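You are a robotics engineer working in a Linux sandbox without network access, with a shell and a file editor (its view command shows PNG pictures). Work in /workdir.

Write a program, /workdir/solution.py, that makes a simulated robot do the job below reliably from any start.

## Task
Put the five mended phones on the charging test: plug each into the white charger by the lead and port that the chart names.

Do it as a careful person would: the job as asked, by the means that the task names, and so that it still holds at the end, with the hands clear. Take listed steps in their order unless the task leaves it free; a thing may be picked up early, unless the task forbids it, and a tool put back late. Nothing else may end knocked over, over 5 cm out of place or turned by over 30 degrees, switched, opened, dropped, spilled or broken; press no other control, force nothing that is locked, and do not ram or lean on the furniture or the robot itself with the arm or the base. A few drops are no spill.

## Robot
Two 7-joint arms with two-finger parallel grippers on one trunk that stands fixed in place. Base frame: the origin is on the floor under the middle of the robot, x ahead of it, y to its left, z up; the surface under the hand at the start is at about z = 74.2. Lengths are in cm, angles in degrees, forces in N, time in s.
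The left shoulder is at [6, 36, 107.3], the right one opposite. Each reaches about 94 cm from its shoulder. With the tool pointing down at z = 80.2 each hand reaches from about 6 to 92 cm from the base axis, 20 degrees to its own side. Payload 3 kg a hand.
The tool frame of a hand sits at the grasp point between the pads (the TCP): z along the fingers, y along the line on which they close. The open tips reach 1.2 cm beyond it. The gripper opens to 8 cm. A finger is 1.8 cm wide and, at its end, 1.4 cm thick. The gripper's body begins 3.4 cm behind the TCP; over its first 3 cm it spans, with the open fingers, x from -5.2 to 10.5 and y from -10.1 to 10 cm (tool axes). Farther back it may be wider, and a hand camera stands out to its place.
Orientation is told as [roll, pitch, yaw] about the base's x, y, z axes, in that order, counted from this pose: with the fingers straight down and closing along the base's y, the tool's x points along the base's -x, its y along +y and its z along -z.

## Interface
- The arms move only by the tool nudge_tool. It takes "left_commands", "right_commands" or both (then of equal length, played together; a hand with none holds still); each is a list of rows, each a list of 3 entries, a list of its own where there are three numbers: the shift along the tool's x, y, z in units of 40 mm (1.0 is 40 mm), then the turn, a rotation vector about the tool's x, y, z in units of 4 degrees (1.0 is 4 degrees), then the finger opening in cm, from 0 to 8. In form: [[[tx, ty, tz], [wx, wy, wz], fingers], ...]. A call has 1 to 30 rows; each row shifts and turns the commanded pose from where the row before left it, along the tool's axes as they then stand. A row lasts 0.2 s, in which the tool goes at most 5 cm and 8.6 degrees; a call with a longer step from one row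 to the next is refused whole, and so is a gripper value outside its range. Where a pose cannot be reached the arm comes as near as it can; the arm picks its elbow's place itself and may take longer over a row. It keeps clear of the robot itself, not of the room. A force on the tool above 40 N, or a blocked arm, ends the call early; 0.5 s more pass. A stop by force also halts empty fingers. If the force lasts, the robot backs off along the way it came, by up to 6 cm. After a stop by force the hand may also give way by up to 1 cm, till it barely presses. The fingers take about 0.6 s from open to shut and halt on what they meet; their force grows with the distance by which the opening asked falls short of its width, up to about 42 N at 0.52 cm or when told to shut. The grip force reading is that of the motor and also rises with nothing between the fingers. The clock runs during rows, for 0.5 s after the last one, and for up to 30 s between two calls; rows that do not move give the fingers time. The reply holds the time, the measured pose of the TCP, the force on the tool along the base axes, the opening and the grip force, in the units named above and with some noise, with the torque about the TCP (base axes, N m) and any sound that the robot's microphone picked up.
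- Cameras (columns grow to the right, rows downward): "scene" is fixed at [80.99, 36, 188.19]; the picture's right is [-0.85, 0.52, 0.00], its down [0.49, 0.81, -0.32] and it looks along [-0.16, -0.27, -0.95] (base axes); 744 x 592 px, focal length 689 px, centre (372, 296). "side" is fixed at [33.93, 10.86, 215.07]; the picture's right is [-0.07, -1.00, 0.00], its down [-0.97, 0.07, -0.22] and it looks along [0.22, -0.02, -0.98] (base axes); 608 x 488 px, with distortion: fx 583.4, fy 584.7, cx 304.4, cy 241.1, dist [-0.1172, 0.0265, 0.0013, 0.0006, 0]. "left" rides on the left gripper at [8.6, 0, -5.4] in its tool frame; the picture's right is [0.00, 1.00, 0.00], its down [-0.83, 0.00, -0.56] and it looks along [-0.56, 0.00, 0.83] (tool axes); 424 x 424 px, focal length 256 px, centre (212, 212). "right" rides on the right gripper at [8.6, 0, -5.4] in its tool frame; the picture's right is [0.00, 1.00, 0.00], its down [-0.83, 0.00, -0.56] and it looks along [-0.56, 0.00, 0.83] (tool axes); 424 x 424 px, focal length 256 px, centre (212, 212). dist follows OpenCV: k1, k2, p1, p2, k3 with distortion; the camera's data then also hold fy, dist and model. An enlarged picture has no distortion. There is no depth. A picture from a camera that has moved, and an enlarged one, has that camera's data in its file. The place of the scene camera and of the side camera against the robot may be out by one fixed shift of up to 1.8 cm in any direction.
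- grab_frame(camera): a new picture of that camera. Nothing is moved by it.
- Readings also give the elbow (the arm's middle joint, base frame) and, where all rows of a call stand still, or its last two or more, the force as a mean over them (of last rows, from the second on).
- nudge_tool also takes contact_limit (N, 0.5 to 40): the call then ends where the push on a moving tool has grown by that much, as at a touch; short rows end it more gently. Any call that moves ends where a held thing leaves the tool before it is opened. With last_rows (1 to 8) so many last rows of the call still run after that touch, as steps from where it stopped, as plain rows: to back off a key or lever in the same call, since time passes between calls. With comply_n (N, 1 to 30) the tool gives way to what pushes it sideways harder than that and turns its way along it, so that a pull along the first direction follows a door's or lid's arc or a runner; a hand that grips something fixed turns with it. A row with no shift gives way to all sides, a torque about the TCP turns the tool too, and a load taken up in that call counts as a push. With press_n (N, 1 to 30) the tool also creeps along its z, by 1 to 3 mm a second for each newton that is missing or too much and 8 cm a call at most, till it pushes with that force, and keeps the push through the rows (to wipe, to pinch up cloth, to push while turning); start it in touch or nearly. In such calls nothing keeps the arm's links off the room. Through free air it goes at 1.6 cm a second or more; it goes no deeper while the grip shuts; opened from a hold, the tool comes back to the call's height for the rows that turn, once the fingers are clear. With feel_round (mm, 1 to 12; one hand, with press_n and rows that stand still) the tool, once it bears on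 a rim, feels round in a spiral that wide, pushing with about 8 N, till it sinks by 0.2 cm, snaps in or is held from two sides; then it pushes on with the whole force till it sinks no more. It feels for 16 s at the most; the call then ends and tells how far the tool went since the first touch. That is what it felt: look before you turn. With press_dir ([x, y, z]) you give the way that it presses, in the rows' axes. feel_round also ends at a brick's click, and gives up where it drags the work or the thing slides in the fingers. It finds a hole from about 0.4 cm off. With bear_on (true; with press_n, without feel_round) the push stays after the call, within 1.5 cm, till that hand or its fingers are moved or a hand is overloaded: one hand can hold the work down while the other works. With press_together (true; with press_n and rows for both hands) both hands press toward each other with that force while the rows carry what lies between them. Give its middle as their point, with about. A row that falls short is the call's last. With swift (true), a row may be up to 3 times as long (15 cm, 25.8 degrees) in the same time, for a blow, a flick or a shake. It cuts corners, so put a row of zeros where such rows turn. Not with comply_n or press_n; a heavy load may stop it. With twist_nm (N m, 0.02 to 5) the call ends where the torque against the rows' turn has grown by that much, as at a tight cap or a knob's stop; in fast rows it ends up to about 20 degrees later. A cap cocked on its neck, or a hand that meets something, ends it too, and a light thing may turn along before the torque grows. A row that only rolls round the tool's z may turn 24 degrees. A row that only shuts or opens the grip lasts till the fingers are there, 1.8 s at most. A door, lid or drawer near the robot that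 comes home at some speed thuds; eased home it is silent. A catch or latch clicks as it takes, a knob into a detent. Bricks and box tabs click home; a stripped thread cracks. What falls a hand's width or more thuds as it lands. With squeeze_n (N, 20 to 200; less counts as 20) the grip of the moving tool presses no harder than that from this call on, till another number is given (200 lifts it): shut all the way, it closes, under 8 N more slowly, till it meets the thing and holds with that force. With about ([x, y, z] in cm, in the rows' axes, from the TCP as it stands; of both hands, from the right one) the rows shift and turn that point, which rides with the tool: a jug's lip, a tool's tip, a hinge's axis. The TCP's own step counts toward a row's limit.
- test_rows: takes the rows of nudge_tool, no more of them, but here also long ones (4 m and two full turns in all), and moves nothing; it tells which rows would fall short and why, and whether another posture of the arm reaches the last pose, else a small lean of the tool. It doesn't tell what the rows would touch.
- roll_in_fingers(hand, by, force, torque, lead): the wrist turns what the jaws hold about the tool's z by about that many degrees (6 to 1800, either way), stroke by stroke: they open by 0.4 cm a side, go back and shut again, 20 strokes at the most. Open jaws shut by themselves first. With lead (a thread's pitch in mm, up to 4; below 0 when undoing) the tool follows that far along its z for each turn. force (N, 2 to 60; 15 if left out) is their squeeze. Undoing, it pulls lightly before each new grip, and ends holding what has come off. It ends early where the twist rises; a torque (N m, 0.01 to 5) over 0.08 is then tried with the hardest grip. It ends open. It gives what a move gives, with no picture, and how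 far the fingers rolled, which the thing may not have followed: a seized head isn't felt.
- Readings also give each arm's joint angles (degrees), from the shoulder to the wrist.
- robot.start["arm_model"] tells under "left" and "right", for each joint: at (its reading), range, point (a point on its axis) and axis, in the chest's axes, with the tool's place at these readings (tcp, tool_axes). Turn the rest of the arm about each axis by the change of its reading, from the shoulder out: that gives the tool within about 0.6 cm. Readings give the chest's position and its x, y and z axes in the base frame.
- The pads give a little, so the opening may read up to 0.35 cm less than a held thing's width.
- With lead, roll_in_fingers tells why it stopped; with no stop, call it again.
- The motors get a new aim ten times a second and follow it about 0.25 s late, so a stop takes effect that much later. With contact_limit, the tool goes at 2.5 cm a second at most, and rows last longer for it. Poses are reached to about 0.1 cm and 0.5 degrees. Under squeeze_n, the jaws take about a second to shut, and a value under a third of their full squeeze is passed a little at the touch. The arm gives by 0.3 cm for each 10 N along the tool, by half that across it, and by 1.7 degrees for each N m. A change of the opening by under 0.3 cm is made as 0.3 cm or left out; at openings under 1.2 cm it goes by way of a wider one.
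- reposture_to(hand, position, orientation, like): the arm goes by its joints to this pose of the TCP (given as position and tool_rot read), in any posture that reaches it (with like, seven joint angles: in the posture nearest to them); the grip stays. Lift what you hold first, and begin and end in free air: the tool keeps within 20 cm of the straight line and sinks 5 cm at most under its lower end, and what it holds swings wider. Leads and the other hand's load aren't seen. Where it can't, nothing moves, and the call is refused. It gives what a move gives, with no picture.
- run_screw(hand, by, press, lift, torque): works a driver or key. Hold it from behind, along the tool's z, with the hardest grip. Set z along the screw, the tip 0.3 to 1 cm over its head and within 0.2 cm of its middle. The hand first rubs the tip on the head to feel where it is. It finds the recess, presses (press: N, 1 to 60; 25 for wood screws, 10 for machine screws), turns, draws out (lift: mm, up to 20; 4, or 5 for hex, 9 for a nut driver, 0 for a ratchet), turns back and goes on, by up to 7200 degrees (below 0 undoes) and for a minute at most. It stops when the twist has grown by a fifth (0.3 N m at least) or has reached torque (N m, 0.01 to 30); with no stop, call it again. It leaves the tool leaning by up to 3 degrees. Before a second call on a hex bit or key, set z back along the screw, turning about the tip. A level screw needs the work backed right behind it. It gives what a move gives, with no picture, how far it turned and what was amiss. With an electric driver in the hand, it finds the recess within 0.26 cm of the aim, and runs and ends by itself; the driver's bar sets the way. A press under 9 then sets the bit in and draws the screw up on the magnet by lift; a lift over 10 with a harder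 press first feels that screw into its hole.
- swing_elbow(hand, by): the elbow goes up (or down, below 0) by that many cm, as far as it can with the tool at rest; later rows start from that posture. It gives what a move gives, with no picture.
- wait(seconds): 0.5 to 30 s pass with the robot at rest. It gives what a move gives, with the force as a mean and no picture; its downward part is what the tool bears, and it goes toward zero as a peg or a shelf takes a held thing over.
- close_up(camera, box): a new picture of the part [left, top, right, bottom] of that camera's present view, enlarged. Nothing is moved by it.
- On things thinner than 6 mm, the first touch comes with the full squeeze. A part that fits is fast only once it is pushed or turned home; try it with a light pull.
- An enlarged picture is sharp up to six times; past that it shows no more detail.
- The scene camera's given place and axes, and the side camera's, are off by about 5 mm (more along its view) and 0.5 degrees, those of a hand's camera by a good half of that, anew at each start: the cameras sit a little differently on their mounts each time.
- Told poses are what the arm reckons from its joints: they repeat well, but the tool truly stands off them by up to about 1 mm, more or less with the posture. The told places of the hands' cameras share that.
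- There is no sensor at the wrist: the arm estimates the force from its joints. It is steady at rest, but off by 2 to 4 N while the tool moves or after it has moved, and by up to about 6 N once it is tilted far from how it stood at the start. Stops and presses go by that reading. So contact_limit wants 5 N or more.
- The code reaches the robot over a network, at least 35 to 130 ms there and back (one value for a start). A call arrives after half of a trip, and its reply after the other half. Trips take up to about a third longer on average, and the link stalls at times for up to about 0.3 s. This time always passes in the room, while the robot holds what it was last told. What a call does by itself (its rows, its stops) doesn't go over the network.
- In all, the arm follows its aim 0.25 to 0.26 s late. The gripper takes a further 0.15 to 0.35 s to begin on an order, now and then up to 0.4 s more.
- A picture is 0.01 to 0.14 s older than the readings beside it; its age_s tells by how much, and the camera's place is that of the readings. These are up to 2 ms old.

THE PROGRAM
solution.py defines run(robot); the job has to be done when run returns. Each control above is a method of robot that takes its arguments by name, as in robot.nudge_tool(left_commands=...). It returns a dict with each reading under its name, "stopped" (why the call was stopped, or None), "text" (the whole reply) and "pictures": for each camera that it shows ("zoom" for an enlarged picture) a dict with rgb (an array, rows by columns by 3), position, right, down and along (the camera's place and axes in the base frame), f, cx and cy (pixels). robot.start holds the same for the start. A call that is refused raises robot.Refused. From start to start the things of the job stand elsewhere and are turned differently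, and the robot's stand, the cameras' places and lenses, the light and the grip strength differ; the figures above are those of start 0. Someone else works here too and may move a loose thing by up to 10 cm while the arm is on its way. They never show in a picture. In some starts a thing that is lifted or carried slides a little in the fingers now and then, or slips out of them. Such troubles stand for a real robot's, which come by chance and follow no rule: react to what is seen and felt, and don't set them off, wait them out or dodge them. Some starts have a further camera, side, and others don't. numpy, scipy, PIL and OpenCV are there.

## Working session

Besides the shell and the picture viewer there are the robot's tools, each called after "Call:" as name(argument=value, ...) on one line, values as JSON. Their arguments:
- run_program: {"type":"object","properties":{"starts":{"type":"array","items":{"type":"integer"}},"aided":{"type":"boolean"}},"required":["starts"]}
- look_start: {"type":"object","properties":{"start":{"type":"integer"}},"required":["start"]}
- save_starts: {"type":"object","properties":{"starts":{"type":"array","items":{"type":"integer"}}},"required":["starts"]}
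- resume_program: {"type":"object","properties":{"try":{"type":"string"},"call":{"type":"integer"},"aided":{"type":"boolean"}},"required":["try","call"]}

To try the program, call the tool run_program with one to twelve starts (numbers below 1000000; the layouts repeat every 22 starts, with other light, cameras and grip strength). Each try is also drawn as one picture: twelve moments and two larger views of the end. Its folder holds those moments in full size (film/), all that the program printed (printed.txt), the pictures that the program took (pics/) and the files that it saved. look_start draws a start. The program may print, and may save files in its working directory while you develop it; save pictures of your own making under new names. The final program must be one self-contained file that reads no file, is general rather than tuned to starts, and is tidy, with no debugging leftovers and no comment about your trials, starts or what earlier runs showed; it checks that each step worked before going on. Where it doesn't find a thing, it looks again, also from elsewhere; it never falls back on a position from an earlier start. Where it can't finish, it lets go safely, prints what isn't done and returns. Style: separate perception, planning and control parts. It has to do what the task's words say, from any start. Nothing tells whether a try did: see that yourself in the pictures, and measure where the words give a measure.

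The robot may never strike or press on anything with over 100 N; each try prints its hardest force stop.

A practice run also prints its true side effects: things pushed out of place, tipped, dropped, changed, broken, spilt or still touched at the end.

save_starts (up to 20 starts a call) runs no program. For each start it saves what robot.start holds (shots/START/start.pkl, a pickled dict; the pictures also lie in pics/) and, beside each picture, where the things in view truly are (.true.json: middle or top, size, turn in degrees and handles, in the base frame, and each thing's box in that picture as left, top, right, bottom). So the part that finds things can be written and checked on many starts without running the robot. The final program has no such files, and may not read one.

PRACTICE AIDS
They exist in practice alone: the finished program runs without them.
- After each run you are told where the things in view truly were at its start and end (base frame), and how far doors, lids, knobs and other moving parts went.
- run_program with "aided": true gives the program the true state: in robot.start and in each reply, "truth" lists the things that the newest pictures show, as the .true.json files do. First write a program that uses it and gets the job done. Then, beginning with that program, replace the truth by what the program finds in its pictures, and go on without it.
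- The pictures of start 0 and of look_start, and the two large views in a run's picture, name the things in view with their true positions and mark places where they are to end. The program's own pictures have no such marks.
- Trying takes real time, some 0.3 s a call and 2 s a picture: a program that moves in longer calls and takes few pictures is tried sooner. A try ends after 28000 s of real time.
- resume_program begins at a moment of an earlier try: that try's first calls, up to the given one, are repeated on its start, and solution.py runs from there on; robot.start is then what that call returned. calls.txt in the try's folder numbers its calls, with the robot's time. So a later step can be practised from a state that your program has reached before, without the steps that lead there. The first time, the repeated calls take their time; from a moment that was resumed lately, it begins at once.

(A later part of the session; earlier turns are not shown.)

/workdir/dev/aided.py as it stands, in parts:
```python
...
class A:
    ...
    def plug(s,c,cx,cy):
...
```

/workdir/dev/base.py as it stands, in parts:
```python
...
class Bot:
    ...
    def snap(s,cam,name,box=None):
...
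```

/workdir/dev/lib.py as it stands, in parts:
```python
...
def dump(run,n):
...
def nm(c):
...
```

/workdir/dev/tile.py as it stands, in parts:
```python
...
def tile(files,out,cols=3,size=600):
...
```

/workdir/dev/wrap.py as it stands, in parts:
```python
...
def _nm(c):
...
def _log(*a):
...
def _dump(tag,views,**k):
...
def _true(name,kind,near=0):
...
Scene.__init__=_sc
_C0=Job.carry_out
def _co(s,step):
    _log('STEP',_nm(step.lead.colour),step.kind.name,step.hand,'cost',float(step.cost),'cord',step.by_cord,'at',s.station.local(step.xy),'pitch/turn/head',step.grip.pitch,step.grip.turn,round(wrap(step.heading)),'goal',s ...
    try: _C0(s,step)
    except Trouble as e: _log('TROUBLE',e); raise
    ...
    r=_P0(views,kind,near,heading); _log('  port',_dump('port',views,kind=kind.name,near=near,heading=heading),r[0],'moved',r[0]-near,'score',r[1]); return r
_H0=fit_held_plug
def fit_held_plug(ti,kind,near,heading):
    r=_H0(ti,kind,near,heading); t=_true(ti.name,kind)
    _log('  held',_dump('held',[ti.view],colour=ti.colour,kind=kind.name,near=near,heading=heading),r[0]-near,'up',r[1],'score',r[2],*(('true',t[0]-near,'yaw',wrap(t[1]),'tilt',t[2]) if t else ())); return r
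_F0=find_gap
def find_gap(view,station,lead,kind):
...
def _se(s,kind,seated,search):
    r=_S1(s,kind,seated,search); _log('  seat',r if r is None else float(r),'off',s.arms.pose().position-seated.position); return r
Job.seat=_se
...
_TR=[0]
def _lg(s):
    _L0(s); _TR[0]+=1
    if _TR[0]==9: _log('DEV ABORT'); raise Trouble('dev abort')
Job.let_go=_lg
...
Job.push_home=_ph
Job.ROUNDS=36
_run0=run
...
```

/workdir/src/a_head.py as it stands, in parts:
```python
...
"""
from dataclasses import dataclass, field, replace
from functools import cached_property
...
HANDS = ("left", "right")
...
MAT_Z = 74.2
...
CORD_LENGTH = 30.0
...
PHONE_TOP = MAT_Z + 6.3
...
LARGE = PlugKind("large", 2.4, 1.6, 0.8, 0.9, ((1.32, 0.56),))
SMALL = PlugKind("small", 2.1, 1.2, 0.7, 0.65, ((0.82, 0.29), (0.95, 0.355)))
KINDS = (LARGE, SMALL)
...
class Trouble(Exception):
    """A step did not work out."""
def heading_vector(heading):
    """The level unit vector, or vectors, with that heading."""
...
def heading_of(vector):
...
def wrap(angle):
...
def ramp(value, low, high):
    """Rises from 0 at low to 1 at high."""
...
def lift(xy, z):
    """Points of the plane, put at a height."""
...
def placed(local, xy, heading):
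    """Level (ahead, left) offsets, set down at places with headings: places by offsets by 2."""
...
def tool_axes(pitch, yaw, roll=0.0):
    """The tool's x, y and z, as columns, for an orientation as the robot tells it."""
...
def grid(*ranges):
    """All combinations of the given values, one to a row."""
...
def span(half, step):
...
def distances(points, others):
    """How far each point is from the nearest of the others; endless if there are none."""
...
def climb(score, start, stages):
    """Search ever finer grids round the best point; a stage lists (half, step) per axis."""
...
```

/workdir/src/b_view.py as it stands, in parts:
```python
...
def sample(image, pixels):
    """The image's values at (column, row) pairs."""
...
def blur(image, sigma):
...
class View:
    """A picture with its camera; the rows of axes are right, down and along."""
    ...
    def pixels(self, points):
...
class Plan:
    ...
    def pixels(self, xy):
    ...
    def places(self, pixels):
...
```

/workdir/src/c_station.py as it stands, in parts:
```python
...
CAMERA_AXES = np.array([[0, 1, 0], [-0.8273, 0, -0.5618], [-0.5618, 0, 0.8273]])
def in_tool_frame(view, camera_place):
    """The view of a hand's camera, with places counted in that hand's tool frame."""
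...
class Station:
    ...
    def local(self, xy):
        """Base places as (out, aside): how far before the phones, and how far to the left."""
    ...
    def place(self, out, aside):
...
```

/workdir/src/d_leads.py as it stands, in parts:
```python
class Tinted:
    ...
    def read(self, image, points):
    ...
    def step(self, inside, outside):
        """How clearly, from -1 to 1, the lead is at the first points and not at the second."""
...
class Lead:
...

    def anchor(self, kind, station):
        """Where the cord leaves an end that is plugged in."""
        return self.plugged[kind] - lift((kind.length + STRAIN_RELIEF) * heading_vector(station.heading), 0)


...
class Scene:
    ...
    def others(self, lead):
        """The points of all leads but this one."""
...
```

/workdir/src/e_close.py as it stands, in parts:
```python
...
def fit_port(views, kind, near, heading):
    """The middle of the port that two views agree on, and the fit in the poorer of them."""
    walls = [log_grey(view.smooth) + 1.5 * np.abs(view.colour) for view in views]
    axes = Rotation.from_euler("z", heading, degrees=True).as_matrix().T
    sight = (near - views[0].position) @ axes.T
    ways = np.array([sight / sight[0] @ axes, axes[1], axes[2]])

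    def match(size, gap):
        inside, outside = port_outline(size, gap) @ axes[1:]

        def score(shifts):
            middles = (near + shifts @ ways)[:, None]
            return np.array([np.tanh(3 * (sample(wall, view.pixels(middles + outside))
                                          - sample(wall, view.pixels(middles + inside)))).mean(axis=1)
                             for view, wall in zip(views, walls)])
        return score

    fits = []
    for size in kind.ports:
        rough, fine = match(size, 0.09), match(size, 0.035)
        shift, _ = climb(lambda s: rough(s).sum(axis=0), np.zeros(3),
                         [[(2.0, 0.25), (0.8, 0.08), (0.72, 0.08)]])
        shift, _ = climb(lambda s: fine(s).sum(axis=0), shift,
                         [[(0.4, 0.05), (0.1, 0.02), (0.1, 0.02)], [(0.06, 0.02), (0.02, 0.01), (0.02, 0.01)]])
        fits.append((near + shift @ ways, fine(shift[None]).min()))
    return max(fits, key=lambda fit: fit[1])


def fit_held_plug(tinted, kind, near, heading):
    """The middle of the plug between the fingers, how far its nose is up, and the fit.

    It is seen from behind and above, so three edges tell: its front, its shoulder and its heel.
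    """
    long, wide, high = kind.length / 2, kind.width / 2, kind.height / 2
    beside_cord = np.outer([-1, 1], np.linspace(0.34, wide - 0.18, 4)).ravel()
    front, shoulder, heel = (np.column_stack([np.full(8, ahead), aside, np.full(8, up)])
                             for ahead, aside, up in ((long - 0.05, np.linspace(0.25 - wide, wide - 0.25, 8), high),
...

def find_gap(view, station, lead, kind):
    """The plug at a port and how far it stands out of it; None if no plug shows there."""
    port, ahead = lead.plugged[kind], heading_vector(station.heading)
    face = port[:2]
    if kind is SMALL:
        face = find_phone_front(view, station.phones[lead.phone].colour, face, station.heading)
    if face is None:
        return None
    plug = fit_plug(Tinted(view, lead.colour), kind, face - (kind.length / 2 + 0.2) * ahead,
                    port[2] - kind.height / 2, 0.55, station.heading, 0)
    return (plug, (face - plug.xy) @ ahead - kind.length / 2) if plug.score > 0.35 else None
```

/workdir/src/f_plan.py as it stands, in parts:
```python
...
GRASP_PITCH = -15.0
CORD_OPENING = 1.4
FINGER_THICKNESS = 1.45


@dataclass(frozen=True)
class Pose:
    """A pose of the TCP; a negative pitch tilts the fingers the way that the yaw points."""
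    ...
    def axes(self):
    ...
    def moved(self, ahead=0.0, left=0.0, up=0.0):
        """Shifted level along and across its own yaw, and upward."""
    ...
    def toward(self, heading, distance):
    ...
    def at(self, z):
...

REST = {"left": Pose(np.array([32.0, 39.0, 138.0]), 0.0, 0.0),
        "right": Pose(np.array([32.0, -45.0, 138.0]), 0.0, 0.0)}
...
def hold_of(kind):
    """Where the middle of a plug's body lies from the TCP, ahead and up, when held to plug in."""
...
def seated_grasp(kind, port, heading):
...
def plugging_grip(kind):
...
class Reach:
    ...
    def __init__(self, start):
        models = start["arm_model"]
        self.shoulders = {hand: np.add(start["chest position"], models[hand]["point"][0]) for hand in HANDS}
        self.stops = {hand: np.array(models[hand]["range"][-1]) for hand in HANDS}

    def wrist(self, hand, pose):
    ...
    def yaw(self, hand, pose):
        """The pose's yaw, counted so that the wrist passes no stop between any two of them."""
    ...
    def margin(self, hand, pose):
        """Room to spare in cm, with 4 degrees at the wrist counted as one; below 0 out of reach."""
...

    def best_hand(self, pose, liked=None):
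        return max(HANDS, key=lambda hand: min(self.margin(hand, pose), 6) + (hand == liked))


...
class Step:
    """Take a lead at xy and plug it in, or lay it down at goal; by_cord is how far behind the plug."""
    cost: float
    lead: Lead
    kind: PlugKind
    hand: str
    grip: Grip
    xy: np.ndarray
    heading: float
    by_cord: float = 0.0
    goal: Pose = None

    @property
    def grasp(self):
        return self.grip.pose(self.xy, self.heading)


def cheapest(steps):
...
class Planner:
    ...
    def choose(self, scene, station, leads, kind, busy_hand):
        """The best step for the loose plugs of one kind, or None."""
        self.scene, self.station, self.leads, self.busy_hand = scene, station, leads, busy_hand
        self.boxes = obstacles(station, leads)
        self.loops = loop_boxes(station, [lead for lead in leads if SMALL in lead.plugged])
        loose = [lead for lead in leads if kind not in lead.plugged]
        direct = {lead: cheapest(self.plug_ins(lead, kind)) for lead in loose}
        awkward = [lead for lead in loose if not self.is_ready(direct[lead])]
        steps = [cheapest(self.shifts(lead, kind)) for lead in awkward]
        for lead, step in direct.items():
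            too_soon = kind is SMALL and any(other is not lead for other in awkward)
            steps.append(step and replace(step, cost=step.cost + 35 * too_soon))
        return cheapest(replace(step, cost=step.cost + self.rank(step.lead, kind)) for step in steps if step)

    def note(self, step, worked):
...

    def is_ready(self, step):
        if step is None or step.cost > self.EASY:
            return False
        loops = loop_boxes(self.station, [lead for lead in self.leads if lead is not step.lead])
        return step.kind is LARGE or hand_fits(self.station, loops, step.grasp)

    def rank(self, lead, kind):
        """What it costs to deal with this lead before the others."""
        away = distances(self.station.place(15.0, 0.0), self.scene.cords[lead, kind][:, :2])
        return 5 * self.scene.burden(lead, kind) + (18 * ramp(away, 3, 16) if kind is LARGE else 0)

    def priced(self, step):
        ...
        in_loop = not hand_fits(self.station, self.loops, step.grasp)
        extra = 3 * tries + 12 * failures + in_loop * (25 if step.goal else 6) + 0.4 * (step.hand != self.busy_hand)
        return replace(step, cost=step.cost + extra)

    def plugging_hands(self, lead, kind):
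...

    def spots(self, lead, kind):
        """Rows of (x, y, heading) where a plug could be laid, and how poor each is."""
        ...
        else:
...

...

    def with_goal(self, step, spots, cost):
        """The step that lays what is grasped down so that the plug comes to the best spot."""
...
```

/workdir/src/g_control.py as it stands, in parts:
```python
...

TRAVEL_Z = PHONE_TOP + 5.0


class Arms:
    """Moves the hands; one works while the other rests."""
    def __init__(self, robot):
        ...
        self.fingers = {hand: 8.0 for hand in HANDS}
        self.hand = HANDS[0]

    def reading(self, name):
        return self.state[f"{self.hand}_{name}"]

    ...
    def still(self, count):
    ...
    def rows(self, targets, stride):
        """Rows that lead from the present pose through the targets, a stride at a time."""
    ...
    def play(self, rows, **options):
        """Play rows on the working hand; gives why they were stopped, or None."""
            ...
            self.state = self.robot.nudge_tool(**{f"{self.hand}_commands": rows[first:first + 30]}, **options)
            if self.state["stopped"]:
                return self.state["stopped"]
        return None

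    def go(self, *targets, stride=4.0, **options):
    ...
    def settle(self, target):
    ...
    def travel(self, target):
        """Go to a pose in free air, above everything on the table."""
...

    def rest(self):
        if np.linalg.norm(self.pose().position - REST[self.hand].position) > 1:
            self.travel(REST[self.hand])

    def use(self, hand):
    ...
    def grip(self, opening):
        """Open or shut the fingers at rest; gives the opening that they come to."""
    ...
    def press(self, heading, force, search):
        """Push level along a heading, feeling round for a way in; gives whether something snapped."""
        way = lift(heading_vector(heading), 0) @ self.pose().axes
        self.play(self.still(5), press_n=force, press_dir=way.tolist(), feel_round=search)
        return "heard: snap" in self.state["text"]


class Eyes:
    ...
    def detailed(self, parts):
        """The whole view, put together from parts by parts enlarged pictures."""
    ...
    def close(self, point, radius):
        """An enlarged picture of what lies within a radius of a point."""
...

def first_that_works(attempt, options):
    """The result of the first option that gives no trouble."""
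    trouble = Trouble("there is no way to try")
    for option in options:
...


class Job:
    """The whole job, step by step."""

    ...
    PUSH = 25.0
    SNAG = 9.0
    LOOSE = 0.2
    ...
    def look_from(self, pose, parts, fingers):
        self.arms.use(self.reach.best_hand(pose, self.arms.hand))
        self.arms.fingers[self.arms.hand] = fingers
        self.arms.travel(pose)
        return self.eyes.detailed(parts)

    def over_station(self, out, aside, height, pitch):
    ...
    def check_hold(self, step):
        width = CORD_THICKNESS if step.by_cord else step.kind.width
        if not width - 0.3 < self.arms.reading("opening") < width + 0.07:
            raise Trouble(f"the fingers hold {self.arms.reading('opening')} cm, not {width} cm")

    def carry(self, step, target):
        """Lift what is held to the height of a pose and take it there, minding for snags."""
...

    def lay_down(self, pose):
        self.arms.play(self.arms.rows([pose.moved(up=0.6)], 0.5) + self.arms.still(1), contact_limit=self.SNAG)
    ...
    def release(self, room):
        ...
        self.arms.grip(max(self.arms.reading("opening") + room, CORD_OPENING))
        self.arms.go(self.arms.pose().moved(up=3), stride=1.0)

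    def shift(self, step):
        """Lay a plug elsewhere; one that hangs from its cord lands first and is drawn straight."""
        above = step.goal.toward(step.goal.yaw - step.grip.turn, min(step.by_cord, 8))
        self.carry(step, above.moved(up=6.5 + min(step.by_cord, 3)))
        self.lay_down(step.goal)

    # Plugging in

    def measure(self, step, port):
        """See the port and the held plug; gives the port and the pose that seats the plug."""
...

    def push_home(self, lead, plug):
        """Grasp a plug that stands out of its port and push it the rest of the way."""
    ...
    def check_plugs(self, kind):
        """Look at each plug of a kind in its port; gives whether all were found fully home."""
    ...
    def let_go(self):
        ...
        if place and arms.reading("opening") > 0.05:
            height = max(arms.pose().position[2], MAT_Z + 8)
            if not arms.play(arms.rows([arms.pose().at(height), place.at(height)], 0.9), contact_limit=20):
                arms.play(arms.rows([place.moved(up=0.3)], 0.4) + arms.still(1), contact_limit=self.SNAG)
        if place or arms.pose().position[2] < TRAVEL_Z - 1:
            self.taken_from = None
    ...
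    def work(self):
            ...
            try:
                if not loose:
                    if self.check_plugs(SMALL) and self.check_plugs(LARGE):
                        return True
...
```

View /workdir/v/a.png

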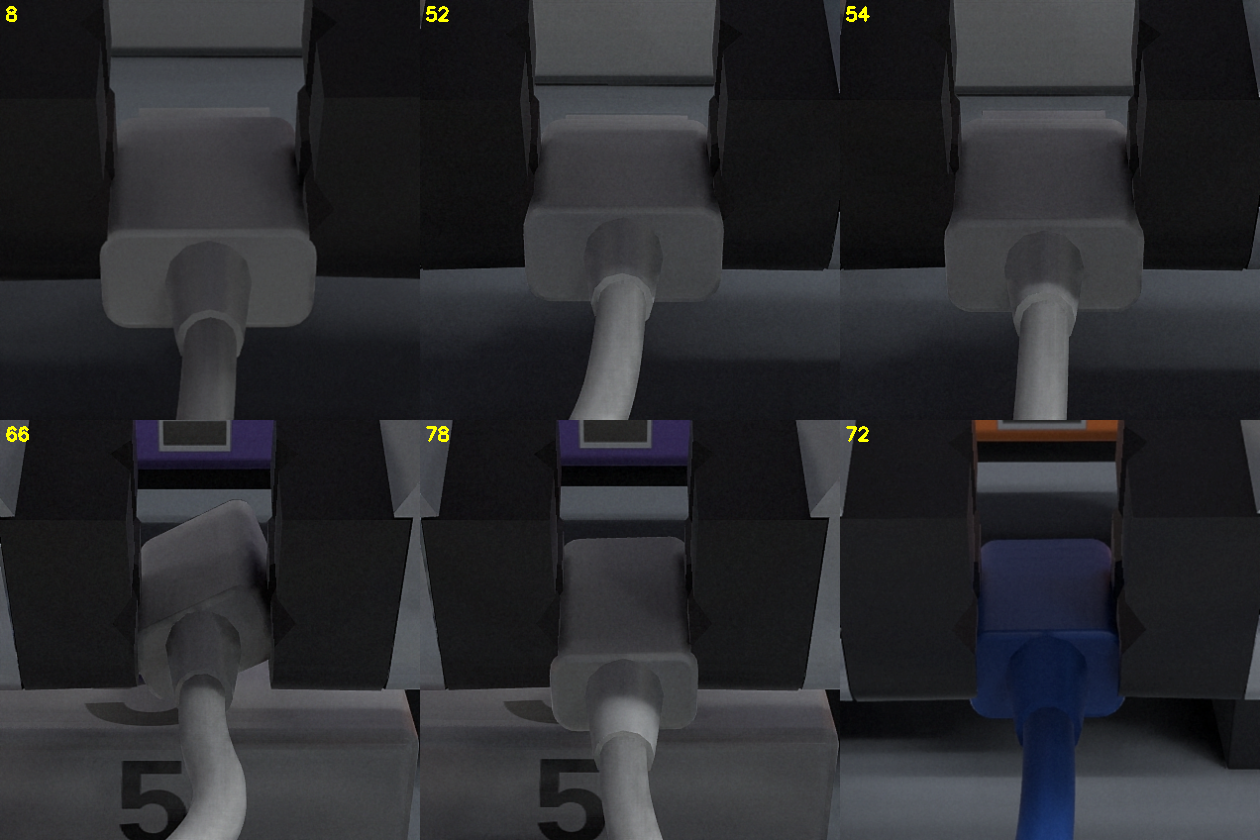

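View /workdir/v/b.png

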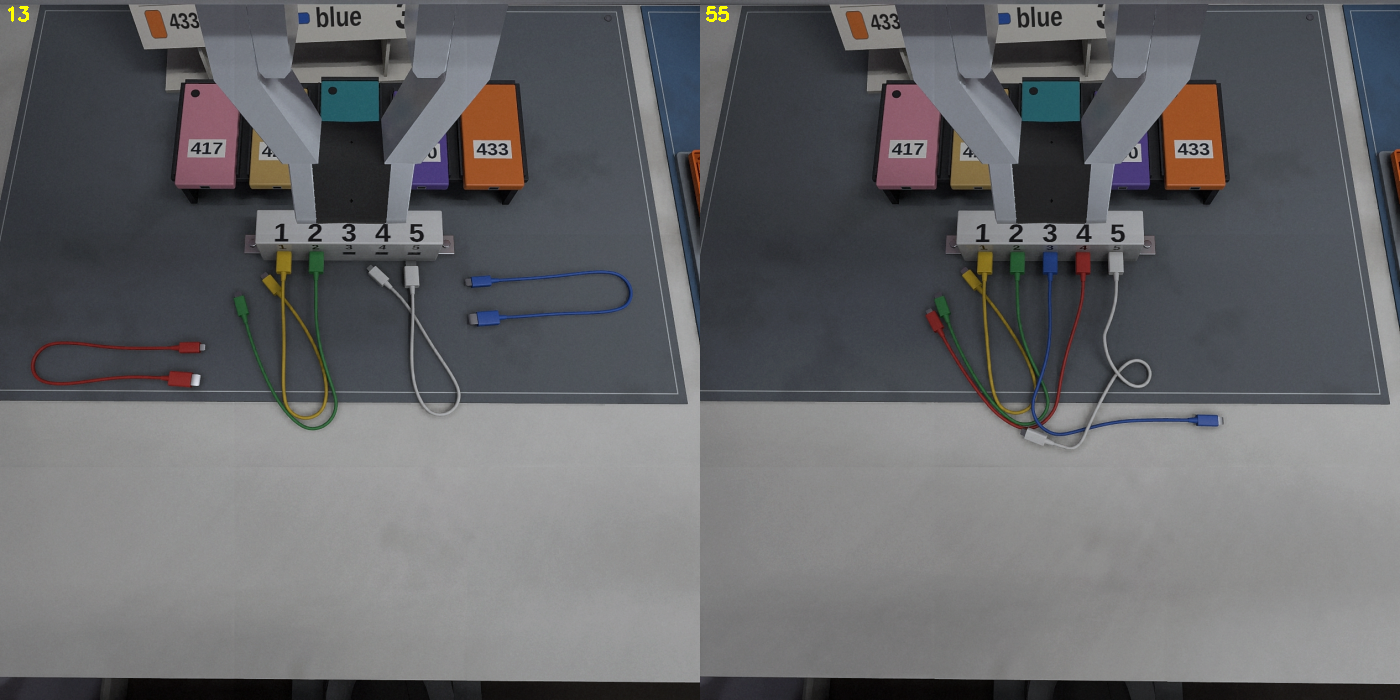

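```bash
cd /workdir && grep -h "grip 1\.[0-9]" runs/019_*/log.txt | awk '{print $4}' | sort | uniq -c | tr '\n' ';'
cp -r src src_019
python - <<'E'
import re
p='/workdir/src/f_plan.py'; s=open(p).read()
s=s.replace('''        self.stops = {hand: np.array(models[hand]["range"][-1]) for hand in HANDS}
''','''        self.senses = {hand: np.sign(np.array(models[hand]["axis"])[[0, -1], 2]) for hand in HANDS}
        self.stops = {hand: self.senses[hand][1] * np.array(models[hand]["range"][-1]) for hand in HANDS}
''')
s=s.replace('''    def best_hand(''','''    def upright(self, hand, pose):
        """Joint angles near to those that reach a pose with the elbow on top."""
        bearing = heading_of(self.wrist(hand, pose))
        first, last = self.senses[hand] * (bearing, self.yaw(hand, pose) - bearing)
        return [float(first), 10.0, 0.0, 100.0, 0.0, 70.0, float(last)]

    def best_hand(''')
s=s.replace('''REST = {"left": Pose(np.array([32.0, 39.0, 138.0]), 0.0, 0.0),''','''REST = {"left": Pose(np.array([32.0, 37.0, 138.0]), 0.0, 0.0),''')
s=s.replace('''FINGER_THICKNESS = 1.45
''','''FINGER_THICKNESS = 1.45
STAGE = 5.0
HANGING_Z = MAT_Z + CORD_LENGTH + 4.5
''')
s=s.replace('''    """Take a lead at xy and plug it in, or lay it down at goal; by_cord is how far behind the plug."""''','''    """Take a lead at xy and plug it in, or lay it down at goal.

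    by_cord is how far behind the plug it is taken; way has the poses that lay the rest of it.
    """''')
s=s.replace('''    goal: Pose = None

    @property
    def grasp''','''    goal: Pose = None
    way: tuple = ()

    @property
    def grasp''')
s=s.replace('''        return cheapest(replace(step, cost=step.cost + self.rank(step.lead, kind)) for step in steps if step)
''','''        steps = [self.with_lane(step) for step in steps if step]
        return cheapest(replace(step, cost=step.cost + self.rank(step.lead, kind)) for step in steps)
''')
a=s.index('    def is_ready'); b=s.index('    def rank')
s=s[:a]+'''    def is_ready(self, step):
        if step is None or step.cost > self.EASY:
            return False
        return step.kind is LARGE or self.beyond_loops(step.xy) > 0

    def beyond_loops(self, xy):
        out, aside = np.moveaxis(self.station.local(xy), -1, 0)
        return np.hypot(out - 5, 0.85 * aside) - 17.5

'''+s[b:]
s=s.replace("in_loop * (25 if step.goal else 6)","in_loop * (10 if step.goal else 3)")
a=s.index('    def spots'); b=s.index('    def with_goal')
s=s[:a]+'''    def spot_cost(self, lead, kind, xy, heading):
        """How poor each place and heading would be for taking that plug up again."""
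        body = placed(grid(span(2, 1), np.zeros(1)), xy, heading)
        room = distances(body, self.scene.others(lead)).min(axis=1)
        reach = np.max([self.reach.margin(hand, plugging_grip(kind).pose(xy, heading))
                        for hand in self.plugging_hands(lead, kind)], axis=0)
        out, aside = self.station.local(xy).T
        cost = 14 * ramp(room, 3.4, 0.8) + 4 * ramp(room, 7, 3.4) + 6 * ramp(reach, 8, 2)
        if kind is SMALL:
            phone = self.station.local(lead.port(SMALL, self.station))[1]
            cost += 12 * ramp(self.beyond_loops(xy), 5, 1) + 0.15 * np.abs(aside - 1.4 * phone)
        return cost + self.HOPELESS * ((out > 38) | (out < 11) | (np.abs(aside) > 31))

    def covering(self, lead, *corners):
        """How much it would hinder if this lead's cord lay along each line through the corners."""
        line = np.concatenate([np.linspace(a, b, 12, axis=1) for a, b in zip(corners, corners[1:])], axis=1)
        plugs = [plug.xy for (owner, _), plug in self.scene.plugs.items() if owner is not lead]
        waiting = [self.scene.clutter[other] for other in self.leads if other is not lead and not other.plugged]
        passing, crossing = (distances(line, np.vstack([np.empty((0, 2)), *points])).min(axis=1)
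                             for points in (plugs, waiting))
        return 9 * ramp(passing, 5, 2) + 3 * ramp(crossing, 2.5, 1)

    def spots(self, lead, kind):
        """Rows of (x, y, heading) where a plug could be laid, and how poor each is."""
        station, scene = self.station, self.scene
        out, aside, turn = grid(np.arange(14.0, 38, 1.5), span(30, 1.5), span(80, 40)).T
        xy, heading = station.place(out, aside), station.heading + turn
        cost = self.spot_cost(lead, kind, xy, heading)
        if (lead, kind) in scene.plugs:
            cost += 6 * ramp(np.linalg.norm(xy - scene.plugs[lead, kind].xy, axis=1), 4, 2)
        if kind is LARGE:
            cost += 0.3 * np.abs(out - 15) + 0.05 * np.abs(aside) + np.abs(turn) / 30
        else:
            start = np.broadcast_to(lead.anchor(LARGE, station)[:2], xy.shape)
            cost += self.covering(lead, start, xy - 5 * heading_vector(heading))
            cost += 1.5 * (turn * lead.side(station) < 0)
        return np.column_stack([xy, heading]), cost

'''+s[b:]
s+='''
    def with_lane(self, step):
        """The step with a way down that lays the hanging lead out, its small plug in the open."""
        lead, station, turn = step.lead, self.station, step.grip.turn
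        if step.by_cord or lead.plugged:
            return step
        end = step.goal or seated_grasp(LARGE, lead.socket, station.heading).moved(-STAGE)
        tail = end.toward(end.yaw - turn, -2.6 + STAGE * (step.goal is None)).position[:2]
        swing, bend = grid(span(70, 7), np.arange(20.0, 111, 10)).T
        inward = end.yaw - turn + swing
        landing = inward - lead.side(station) * bend
        apex = tail - CORD_LENGTH / 2 * heading_vector(inward)
        spot = apex - (CORD_LENGTH / 2 + 2) * heading_vector(landing)
        cost = self.spot_cost(lead, SMALL, spot, landing + 180) * (0.3 if step.goal else 1)
        cost += self.covering(lead, np.broadcast_to(tail, apex.shape), apex, spot)
        cost += np.abs(swing) / 25 + np.abs(bend - 80) / 30 + self.HOPELESS * (station.local(spot)[:, 0] > 42)
        top = Pose(lift(spot + 3.5 * heading_vector(landing), HANGING_Z + 1.5), end.pitch, landing + turn)
        middle = Pose(lift(apex, (HANGING_Z + end.position[2]) / 2), end.pitch, (landing + inward) / 2 + turn)
        for pose in (top, middle):
            unwound = np.abs(self.reach.yaw(step.hand, pose) - self.reach.yaw(step.hand, end)) > 180
            cost += self.HOPELESS * (unwound | (self.reach.margin(step.hand, pose) < 1.5))
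        best = np.argmin(cost)
        way = tuple(Pose(pose.position[best], pose.pitch, pose.yaw[best]) for pose in (top, middle))
        return replace(step, cost=step.cost + 0.5 * min(cost[best], 30), way=way * int(cost[best] < self.HOPELESS))
'''
open(p,'w').write(s)

p='/workdir/src/d_leads.py'; s=open(p).read()
s=s.replace('''    def anchor(self, kind, station):''','''    def side(self, station):
        """1 if the phone is to the left of the charger's port, and -1 if it is to the right."""
        return 1 if station.local(self.port(SMALL, station))[1] > station.local(self.socket)[1] + 1 else -1

    def anchor(self, kind, station):''')
open(p,'w').write(s)

p='/workdir/src/e_close.py'; s=open(p).read()
s=s.replace('''    """The middle of the port that two views agree on, and the fit in the poorer of them."""
''','''    """The middle of a port, and the fit in the poorest view; its distance needs two views."""
    depth = len(views) > 1
''')
s=s.replace("[[(2.0, 0.25), (0.8, 0.08)","[[(2.0 * depth, 0.25), (0.8, 0.08)").replace("[[(0.4, 0.05), (0.1, 0.02), (0.1, 0.02)], [(0.06, 0.02), (0.02","[[(0.4 * depth, 0.05), (0.1, 0.02), (0.1, 0.02)], [(0, 1), (0.02")
open(p,'w').write(s)

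p='/workdir/src/g_control.py'; s=open(p).read()
s=s.replace('''        self.hand = HANDS[0]

''','''        self.hand = HANDS[0]
        self.heard = set()

''',1)
s=s.replace('''            if self.state["stopped"]:
                return self.state["stopped"]
''','''            self.heard.update(*(re.findall(r"\\w+", line) for line in re.findall("heard:.*", self.state["text"])))
            if self.state["stopped"]:
                return self.state["stopped"]
''')
s=s.replace('''    def rest(self):
        if np.linalg.norm(self.pose().position - REST[self.hand].position) > 1:
            self.travel(REST[self.hand])
''','''    def swing_to(self, target):
        """Go to a high pose by the joints, so that the elbow comes back on top, clear of the walls."""
        if self.pose().position[2] < CLEAR_Z - 0.5:
            self.go(self.pose().at(CLEAR_Z))
        try:
            self.state = self.robot.reposture_to(hand=self.hand, position=target.position.tolist(),
                                                 orientation=[0.0, float(target.pitch), float(wrap(target.yaw))],
                                                 like=self.reach.upright(self.hand, target))
        except self.robot.Refused:
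            self.go(target)

    def rest(self):
        if np.linalg.norm(self.pose().position - REST[self.hand].position) > 1:
            self.swing_to(REST[self.hand])
''')
s=s.replace('''TRAVEL_Z = PHONE_TOP + 5.0
''','''TRAVEL_Z = PHONE_TOP + 5.0
CLEAR_Z = PHONE_TOP + 14.0
''')
s=s.replace('''        """Push level along a heading, feeling round for a way in; gives whether something snapped."""
        way = lift(heading_vector(heading), 0) @ self.pose().axes
        self.play(self.still(5), press_n=force, press_dir=way.tolist(), feel_round=search)
        return "heard: snap" in self.state["text"]
''','''        """Push level along a heading, feeling round for a way in; gives whether it found one."""
        way = lift(heading_vector(heading), 0) @ self.pose().axes
        return "sank" in (self.play(self.still(5), press_n=force, press_dir=way.tolist(), feel_round=search) or "")
''')
s=s.replace('''        self.arms.fingers[self.arms.hand] = fingers
        self.arms.travel(pose)
        return self.eyes.detailed(parts)
''','''        self.arms.swing_to(pose)
        self.arms.grip(fingers)
        return self.eyes.detailed(parts)
''')
s=s.replace('''        if not width - 0.3 < self.arms.reading("opening") < width + 0.07:''','''        if not width - 0.3 < self.arms.reading("opening") < width - 0.02:''')
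a=s.index('    def carry(self'); b=s.index('    def lay_down')
s=s[:a]+'''    def carry(self, step, *poses):
        """Take what is held through the poses, minding for snags."""
        self.arms.go(*poses, stride=0.9, contact_limit=self.SNAG)
        self.check_hold(step)

    def pick_up(self, step, height):
        """Lift what is held off the table; a lead that is to be laid out, till it hangs free."""
        here = self.arms.pose()
        from_under_rack = np.clip(8 - self.station.local(here.position)[0], 0, 4)
        raised = here.toward(self.station.heading, -from_under_rack).moved(up=height)
        if not step.way:
            return self.carry(step, raised)
        top, middle = step.way
        self.carry(step, raised, raised.at(top.position[2] + 4))
        self.carry(step, top.moved(up=4))
        return self.carry(step, top, middle)

'''+s[b:]
s=s.replace('''        above = step.goal.toward(step.goal.yaw - step.grip.turn, min(step.by_cord, 8))
        self.carry(step, above.moved(up=6.5 + min(step.by_cord, 3)))
        self.lay_down(step.goal)
''','''        height = 6.5 + min(step.by_cord, 3)
        self.pick_up(step, height)
        if step.way:
            self.carry(step, step.goal.moved(up=2))
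        else:
            self.carry(step, step.goal.toward(step.goal.yaw - step.grip.turn, min(step.by_cord, 8)).moved(up=height))
        self.lay_down(step.goal)
''')
a=s.index('    def measure(self'); b=s.index('    def push_home')
s=s[:a]+'''    def find_port(self, step, port, stage):
        """Bring the plug to the stage before its port, and see the port and the plug from there."""
        arms, kind, heading = self.arms, step.kind, self.station.heading
        inward = -1 if self.station.local(port)[1] > 0 else 1
        sides = [stage.moved(2, 6.5 * inward, 4), stage.moved(2, 3.5 * inward, 7), stage.moved(0, -6 * inward, 4)]

        def attempt(side):
            beside = []
            if side:
                self.carry(step, side)
                beside = [self.eyes.close(port, 3.0)]
            self.carry(step, stage.moved(-2, up=3))
            held = [self.eyes.held(kind)]
            self.carry(step, stage)
            held.append(self.eyes.held(kind))
            found, score = fit_port([self.eyes.close(port, 2.2), *beside], kind, port, heading)
            if score < 0.4:
                raise Trouble("the port does not show")
            return found, held

        return first_that_works(attempt, sides if kind is SMALL else [None, *sides[:1]])

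    def measure(self, step, port):
        """See the port and the held plug; gives the port and the pose that seats the plug."""
        kind, heading = step.kind, self.station.heading
        port, views = self.find_port(step, port, seated_grasp(kind, port, heading).moved(-STAGE))
        held, nose_up, score = fit_held_plug(views, kind, step.lead.colour)
        if score < 0.1 or abs(nose_up) > 16:
            raise Trouble("the plug sits badly in the fingers")
        level = Pose(port, GRASP_PITCH + nose_up, heading).moved(-kind.length / 2)
        return port, replace(level, position=level.position - level.axes @ held)

    def seat(self, kind, seated, search):
        """Push the plug on till it snaps in and goes no farther; gives whether it did."""
        heading = self.station.heading
        for width in (search, 2, 2):
            sank = self.arms.press(heading, self.PUSH, width)
            short = (seated.position - self.arms.pose().position)[:2] @ heading_vector(heading)
            if sank and "snap" in self.arms.heard and short < 0.6:
                return True
            if "snap" not in self.arms.heard and not 0 < short < kind.metal - 0.25:
                break
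        return "snap" in self.arms.heard

    def plug_in(self, step):
        arms, kind = self.arms, step.kind
        port = step.lead.port(kind, self.station)
        self.pick_up(step, 9.0)
        if kind is SMALL:
            aside = np.mean([self.station.local(place)[1] for place in (port, step.xy)])
            self.carry(step, self.over_station(15, 0.7 * aside, 16, GRASP_PITCH))
        for search in (4, 6, 6):
            port, seated = self.measure(step, port)
            before = seated.moved(-kind.metal - 0.7)
            arms.heard.discard("snap")
            arms.go(arms.pose().moved(up=1.0), before.moved(-0.4, up=1.0), before.moved(-0.4), before, stride=1.0)
            arms.settle(before)
            if self.seat(kind, seated, search):
                step.lead.plugged[kind] = port
                self.release(0.72)
                return
            self.check_hold(step)
            arms.go(arms.pose().moved(-1.0), before.moved(-1.0), before.moved(-3, up=2), stride=0.5)
        raise Trouble("the plug does not go in")

'''+s[b:]
s=s.replace('''

def first_that_works''','''
    def held(self, kind):
        """An enlarged picture of the plug between the fingers, in the tool's frame."""
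        ahead, up = hold_of(kind)
        view = self.close(self.arms.pose().moved(ahead, up=up).position, 1.9)
        return in_tool_frame(view, self.places[self.arms.hand])


def first_that_works''')
s=s.replace('''        self.arms.go(self.arms.pose().moved(up=3), stride=1.0)
''','''        self.arms.go(self.arms.pose().moved(up=3), stride=1.0)
        self.arms.fingers[self.arms.hand] += 1.0
''')
s=s.replace("    SNAG = 9.0","    SNAG = 8.0")
s=s.replace('''            height = max(arms.pose().position[2], MAT_Z + 8)
            if not arms.play(arms.rows([arms.pose().at(height), place.at(height)], 0.9), contact_limit=20):
                arms.play(arms.rows([place.moved(up=0.3)], 0.4) + arms.still(1), contact_limit=self.SNAG)
''','''            here = arms.pose()
            away = np.linalg.norm((here.position - place.position)[:2]) > 5
            over = [here.at(max(here.position[2], TRAVEL_Z)), place.at(TRAVEL_Z)] if away else []
            arms.play(arms.rows([*over, place.moved(up=0.3)], 0.5) + arms.still(1), contact_limit=self.SNAG)
''')
s=s.replace('''            try:
                if not loose:''','''            try:
                if "pop" in self.arms.heard:
                    self.arms.heard.remove("pop")
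                    for kind in KINDS:
                        self.check_plugs(kind)
                    continue
                if not loose:''')
open(p,'w').write(s)

p='/workdir/src/a_head.py'; s=open(p).read()
s=s.replace('from dataclasses','import re\nfrom dataclasses',1)
open(p,'w').write(s)
E
```

```text
      6 1.08;      1 1.09;      1 1.1;      1 1.15;      1 1.46;      9 1.48;      6 1.49;      6 1.5;      7 1.51;      1 1.54;      1 1.55;
```

```bash
cd /workdir && python - <<'E'
p='/workdir/src/e_close.py'; s=open(p).read()
a=s.index('def fit_held_plug'); b=s.index('def find_gap')
s=s[:a]+'''def fit_held_plug(views, kind, usual, level):
    """The middle of the plug between the fingers, how far its nose is up, and the fit.

    The views are in the tool's frame, with different things behind the plug, so that only its
    own edges show in all of them. usual is its expected middle; level has its expected axes as rows.
    """
    long, wide, high = kind.length / 2, kind.width / 2, kind.height / 2
    beside_cord = np.outer([-1, 1], np.linspace(0.34, wide - 0.18, 4)).ravel()
    flanks = np.repeat([-wide, wide], 4)
    edges = np.array([np.column_stack(np.broadcast_arrays(*edge)) for edge in (
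        (long - 0.05, np.linspace(0.25 - wide, wide - 0.25, 8), high),
        (-long, beside_cord, high - 0.03), (-long, beside_cord, -high),
        (-long, flanks, np.tile(np.linspace(0.18 - high, high - 0.18, 4), 2)))])
    across = np.zeros(edges.shape)
    across[:3, :, 2], across[3, :, 1] = 0.028, 0.028
    sight = (usual - views[0].position) @ level.T * (1, 0, 1)
    sight /= np.linalg.norm(sight)
    ways = np.array([sight, (-sight[2], 0, sight[0]), (0, 1, 0)])
    images = [np.log(blur(view.rgb, 1.5) + 0.08) for view in views]

    def sharpness(poses):
        turns = Rotation.from_euler("y", poses[:, 3:], degrees=True).as_matrix()[:, None]
        sides = [usual + ((poses[:, :3] @ ways)[:, None, None] + (edges + gap) @ turns) @ level
                 for gap in (across, -across)]
        steps = [np.abs(np.subtract(*(sample(image, view.pixels(side)) for side in sides))).sum(axis=-1)
                 for view, image in zip(views, images)]
        return np.tanh(5 * np.min(steps, axis=0)).mean(axis=2)

    def merit(poses):
        unusual = np.sum((poses / (0.3, 0.5, 0.3, 9)) ** 2, axis=1)
        return sharpness(poses) @ (0.3, 0.25, 0.3, 0.15) - 0.07 * np.sqrt(1 + 4 * unusual)

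    pose, _ = climb(merit, np.zeros(4), [[(0.75, 0.25), (0.81, 0.03), (0, 1), (24, 1.5)],
                                         [(0.2, 0.05), (0.03, 0.01), (0.12, 0.03), (1.5, 0.5)]])
    return usual + pose[:2] @ ways[:2] @ level, pose[3], sharpness(pose[None])[0, :3].mean()


'''+s[b:]
open(p,'w').write(s)

p='/workdir/src/g_control.py'; s=open(p).read()
s=s.replace('''        held, nose_up, score = fit_held_plug(views, kind, step.lead.colour)
        if score < 0.1 or''','''        level, (ahead, up) = tool_axes(GRASP_PITCH, 0.0), hold_of(kind)
        held, nose_up, score = fit_held_plug(views, kind, np.array([ahead, 0, up]) @ level, level)
        if score < 0.3 or''')
s=s.replace('''        level = Pose(port, GRASP_PITCH + nose_up, heading).moved(-kind.length / 2)
        return port, replace(level, position=level.position - level.axes @ held)''','''        inside = Pose(port, GRASP_PITCH + nose_up, heading).moved(-kind.length / 2)
        return port, replace(inside, position=inside.position - inside.axes @ held)''')
open(p,'w').write(s)
E
cat > dev/t_held.py <<'E'
exec(open('/workdir/dev/lib.py').read())
level=tool_axes(GRASP_PITCH,0.); ims=[]
for pat in sys.argv[1:]:
  for f in sorted(glob.glob(f'/workdir/runs/{pat}/d*_held.pkl')):
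    run=f.split('/')[-2]; n=int(f.split('/')[-1][1:4]); d=dump(run,n); k=d['kind']; h=d['hand']; st=d['state']
    r,p,y=st[h+'_tool_rot']; ax=tool_axes(p,y,r); pos=np.array(st[h+'_position'])
    vs=d['views']
    if np.abs(vs[0].position).max()>20: vs=[View(v.rgb,(v.position-pos)@ax,CAMERA_AXES,v.focal,v.centre) for v in vs]
    a,u=hold_of(k); us=np.array([a,0,u])@level
    t0=time.time(); m,up,sc=fit_held_plug(vs,k,us,level)
    name=nm(d['colour']); T=[t for n_,t in d['truth'].items() if name in n_ and 'plug' in n_ and ('large' in n_)==(k is LARGE)][0]
    fl=abs(wrap(T['yaw']+90))>90; tu=(90-T['tilt'])
    tm=(np.array(T['centre'])-k.metal/2*np.array([1,0,np.sin(np.radians(tu))])-pos)@ax
    e=(m-tm)@level.T; nose=e[2]+np.radians(up-tu)*(k.length/2+k.metal); pr=((us-tm)@level.T)[2]-np.radians(tu)*(k.length/2+k.metal)
    print(run,n,name[:3],k.name[0],'fit',((m-us)@level.T).round(2)[::2],'up',up,'true up',tu,'sc %.2f'%sc,'err x %.2f nose z %.2f | prior %.2f'%(e[0],nose,pr),'***' if abs(nose)>.28 or abs(up-tu)>4 else '')
E
python dev/t_held.py '019_*'
```

```text
019_start0 6 red l fit [0.02 0.06] up -0.5 true up 0 sc 0.97 err x -0.14 nose z 0.01 | prior -0.03 
019_start0 10 gre l fit [-0.01 -0.04] up 3.0 true up 0 sc 0.98 err x -0.08 nose z 0.14 | prior 0.07 
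019_start0 16 yel l fit [-0.04 -0.09] up -2.0 true up 1 sc 0.99 err x -0.21 nose z 0.02 | prior 0.19 
019_start23 4 yel l fit [-0.04 -0.11] up 4.0 true up -3 sc 0.92 err x -0.12 nose z 0.25 | prior 0.21 ***
019_start23 8 whi l fit [0.01 0.04] up 2.5 true up -1 sc 1.00 err x -0.26 nose z 0.19 | prior 0.06 
019_start23 12 red l fit [-0.02 -0.06] up -1.0 true up 1 sc 0.97 err x 0.05 nose z 0.03 | prior 0.12 
019_start25 6 yel l fit [-0.03 -0.08] up 1.0 true up 0 sc 0.99 err x -0.15 nose z 0.04 | prior 0.09 
019_start25 10 red l fit [-0.01 -0.03] up -0.5 true up 0 sc 0.96 err x -0.11 nose z -0.08 | prior -0.03 
019_start25 14 whi l fit [-0.01 -0.04] up 0.0 true up 0 sc 1.00 err x -0.20 nose z 0.05 | prior 0.09 
019_start25 24 gre l fit [0.07 0.04] up 0.5 true up -2 sc 0.99 err x -0.10 nose z 0.12 | prior 0.05 
019_start25 26 gre l fit [-0.11 -0.25] up -9.0 true up 8 sc 0.95 err x -0.17 nose z -0.39 | prior 0.19 ***
019_start25 49 blu l fit [0.02 0.43] up -5.0 true up 17 sc 0.91 err x -0.02 nose z -0.27 | prior -0.51 ***
019_start27 4 yel l fit [-0.01 -0.03] up -1.0 true up -1 sc 0.99 err x -0.08 nose z 0.05 | prior 0.12 
019_start27 8 whi l fit [ 0.   -0.13] up 1.0 true up 1 sc 0.95 err x -0.11 nose z -0.01 | prior 0.08 
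019_start27 12 gre l fit [-0.01 -0.02] up -1.0 true up 0 sc 0.96 err x -0.13 nose z 0.03 | prior 0.09 
019_start27 16 red l fit [ 0.04 -0.03] up 0.5 true up 0 sc 0.98 err x -0.03 nose z 0.06 | prior 0.07 
019_start27 22 blu l fit [0.06 0.03] up -1.0 true up 0 sc 0.96 err x -0.05 nose z 0.05 | prior 0.06 
019_start27 52 whi l fit [0.   0.01] up -5.0 true up 2 sc 0.99 err x 0.04 nose z -0.25 | prior -0.08 ***
019_start27 54 whi l fit [0.   0.01] up -2.5 true up -1 sc 0.98 err x 0.08 nose z -0.08 | prior -0.00 
019_start27 66 whi s fit [0.22 0.43] up 1.5 true up -2 sc 0.87 err x -0.11 nose z 0.43 | prior -0.04 ***
019_start27 72 blu s fit [ 0.02 -0.07] up 0.0 true up 2 sc 0.97 err x -0.08 nose z -0.14 | prior -0.06 
019_start27 78 whi s fit [0.01 0.02] up 6.0 true up -6 sc 0.95 err x 0.31 nose z 0.30 | prior 0.10 ***
019_start34 6 yel l fit [ 0.02 -0.07] up -1.0 true up 0 sc 0.99 err x -0.25 nose z -0.04 | prior 0.07 
019_start34 10 whi l fit [-0.04 -0.11] up 0.0 true up 0 sc 0.99 err x -0.07 nose z 0.02 | prior 0.13 
019_start34 19 gre l fit [0.03 0.08] up 0.0 true up 2 sc 0.99 err x 0.09 nose z 0.03 | prior -0.05 
019_start34 27 red l fit [0.01 0.03] up -1.5 true up 1 sc 0.98 err x 0.06 nose z -0.05 | prior -0.02 
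019_start39 8 yel l fit [-0.03 -0.08] up -0.5 true up 0 sc 0.99 err x 0.15 nose z -0.05 | prior 0.05 
019_start39 12 red l fit [-0.03 -0.07] up -1.5 true up 1 sc 0.98 err x -0.14 nose z 0.08 | prior 0.21 
019_start39 40 whi l fit [0.03 0.06] up 1.5 true up 0 sc 0.95 err x 0.09 nose z 0.17 | prior 0.05 
019_start39 52 blu l fit [0.02 0.06] up -2.5 true up 2 sc 0.95 err x 0.06 nose z 0.02 | prior 0.05 ***
```

```bash
cd /workdir && sed -i 's/tu=(90-T\[.tilt.\])/tu=T["tilt"]-90/' dev/t_held.py && python dev/t_held.py '019_*' | grep -F '***'; python - <<'E'
p='/workdir/dev/wrap.py'; s=open(p).read()
a=s.index('_H0=fit_held_plug'); b=s.index('_F0=find_gap')
s=s[:a]+'''_H0=fit_held_plug
def fit_held_plug(views,kind,usual,level):
    r=_H0(views,kind,usual,level); st=_STEP[0]; t=_true(_nm(st.lead.colour),kind); p=_JOB[0].arms.pose()
    _log('  held',_dump('held',views,colour=st.lead.colour,kind=kind.name),((r[0]-usual)@level.T)[::2],'up',r[1],'score',float(r[2]),*(('true',(t[0]-p.position-p.axes@usual)[::2],'up',t[2]-90) if t else ())); return r
'''+s[b:]
s=s.replace("_C0=Job.carry_out\ndef _co(s,step):\n","_C0=Job.carry_out; _STEP=[None]\ndef _co(s,step):\n    _STEP[0]=step\n")
s=s.replace("round(wrap(step.goal.yaw-step.grip.turn))))","round(wrap(step.goal.yaw-step.grip.turn))),'way',[(s.station.local(p.position).round().tolist(),round(wrap(p.yaw-step.grip.turn))) for p in step.way])")
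s=s.replace("_log('  seat',r if r is None else float(r),","_log('  seat',r,")
s=s.replace("Job.ROUNDS=36","""_CA=Job.carry
def _ca(s,step,*poses):
    _CA(s,step,*poses)
    if step.way:
        s.arms.robot.grab_frame(camera='scene'); t=_true(_nm(step.lead.colour),SMALL,None); p=s.arms.pose()
        if t: _log('    lay',s.station.local(p.position).round(1),round(p.position[2],1),round(p.yaw),'S',s.station.local(t[0]).round(1),t[0][2],round(wrap(t[1])),t[2])
Job.carry=_ca
_SW=Arms.swing_to
def _sw(s,target):
    t0=s.state['t']; _SW(s,target); q=s.reading('joint angles'); e=np.linalg.norm(s.pose().position-target.position)
    ex=[l[:150] for l in s.state['text'].split('\\n') if not l.startswith(('left_','right_','t:','chest','stops so far')) and l.strip()]
    if abs(q[2])>12 or e>.3 or s.state['stopped'] or ex: _log('  swing',s.hand,np.round(q).tolist(),float(e),ex)
Arms.swing_to=_sw
Job.ROUNDS=30""")
s=s.replace("if _TR[0]==9","if _TR[0]==6")
open(p,'w').write(s)
E
cat dev/t6.py
```

```text
019_start25 49 blu l fit [0.02 0.43] up -5.0 true up -17 sc 0.91 err x -0.02 nose z 0.71 | prior 0.47 ***
019_start27 66 whi s fit [0.22 0.43] up 1.5 true up 2 sc 0.87 err x -0.11 nose z 0.33 | prior -0.14 ***
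exec(open('/workdir/dev/lib.py').read())
# planner on dumps: t6.py run n n n
start=pickle.load(open(sorted(glob.glob('/workdir/shots/*/start.pkl'))[0],'rb'))
reach=Reach(start); ims=[]
COL={'green':(0,255,0),'red':(0,0,255),'yellow':(0,255,255),'blue':(255,128,0),'white':(255,0,255)}
for a in sys.argv[1:]:
    run,n=a.split(':'); d=dump(run,int(n)); view,station,leads=d['view'],d['station'],d['leads']
    t=time.time(); sc=Scene(view,station,leads); t1=time.time()
    kind=LARGE if any(LARGE not in l.plugged for l in leads) else SMALL
    pl=Planner(reach); step=pl.choose(sc,station,leads,kind,d['hand']); t2=time.time()
    def show(s): return s and f"{nm(s.lead.colour)} {s.hand[0]} c{s.cost:.1f} cord{s.by_cord} p{s.grip.pitch:.0f} t{s.grip.turn:.0f} "+(f"goal {station.local(s.goal.position).round(0)} {wrap(s.goal.yaw):.0f}" if s.goal else 'IN')
    print(a,f'{t1-t:.1f}s {t2-t1:.1f}s ->',show(step))
    for l in leads:
        if kind not in l.plugged:
            di=cheapest(pl.plug_ins(l,kind)); print('    ',nm(l.colour),'burden %.1f rank %.1f'%(sc.burden(l,kind),pl.rank(l,kind)),'ready' if pl.is_ready(di) else '',show(di),'|',show(cheapest(pl.shifts(l,kind))))
    corners = station.place(np.array([48, 48, -4, -4]), np.array([-40, 40, -40, 40]))
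    plan = Plan(view, MAT_Z + 0.5, corners.min(axis=0), corners.max(axis=0), 10); im=bgr(plan.rgb,False)
    P=lambda xy:tuple(map(int,plan.pixels(xy)))
    for (l,k),p in sc.plugs.items(): cv2.arrowedLine(im,P(p.xy),P(p.ahead(3)),COL[nm(l.colour)],1)
    for (l,k),h in sc.hidden.items():
        if k is kind:
            for r in h: cv2.circle(im,P(r),2,COL[nm(l.colour)],-1)
    if step:
        cv2.circle(im,P(step.xy),10,(0,128,255),2)
        if step.goal: cv2.arrowedLine(im,P(step.goal.position),P(step.goal.position[:2]+4*heading_vector(step.goal.yaw-step.grip.turn)),(0,128,255),3)
    ims.append(np.ascontiguousarray(im[::-1,::-1]))
sheet(ims,2,900)
```

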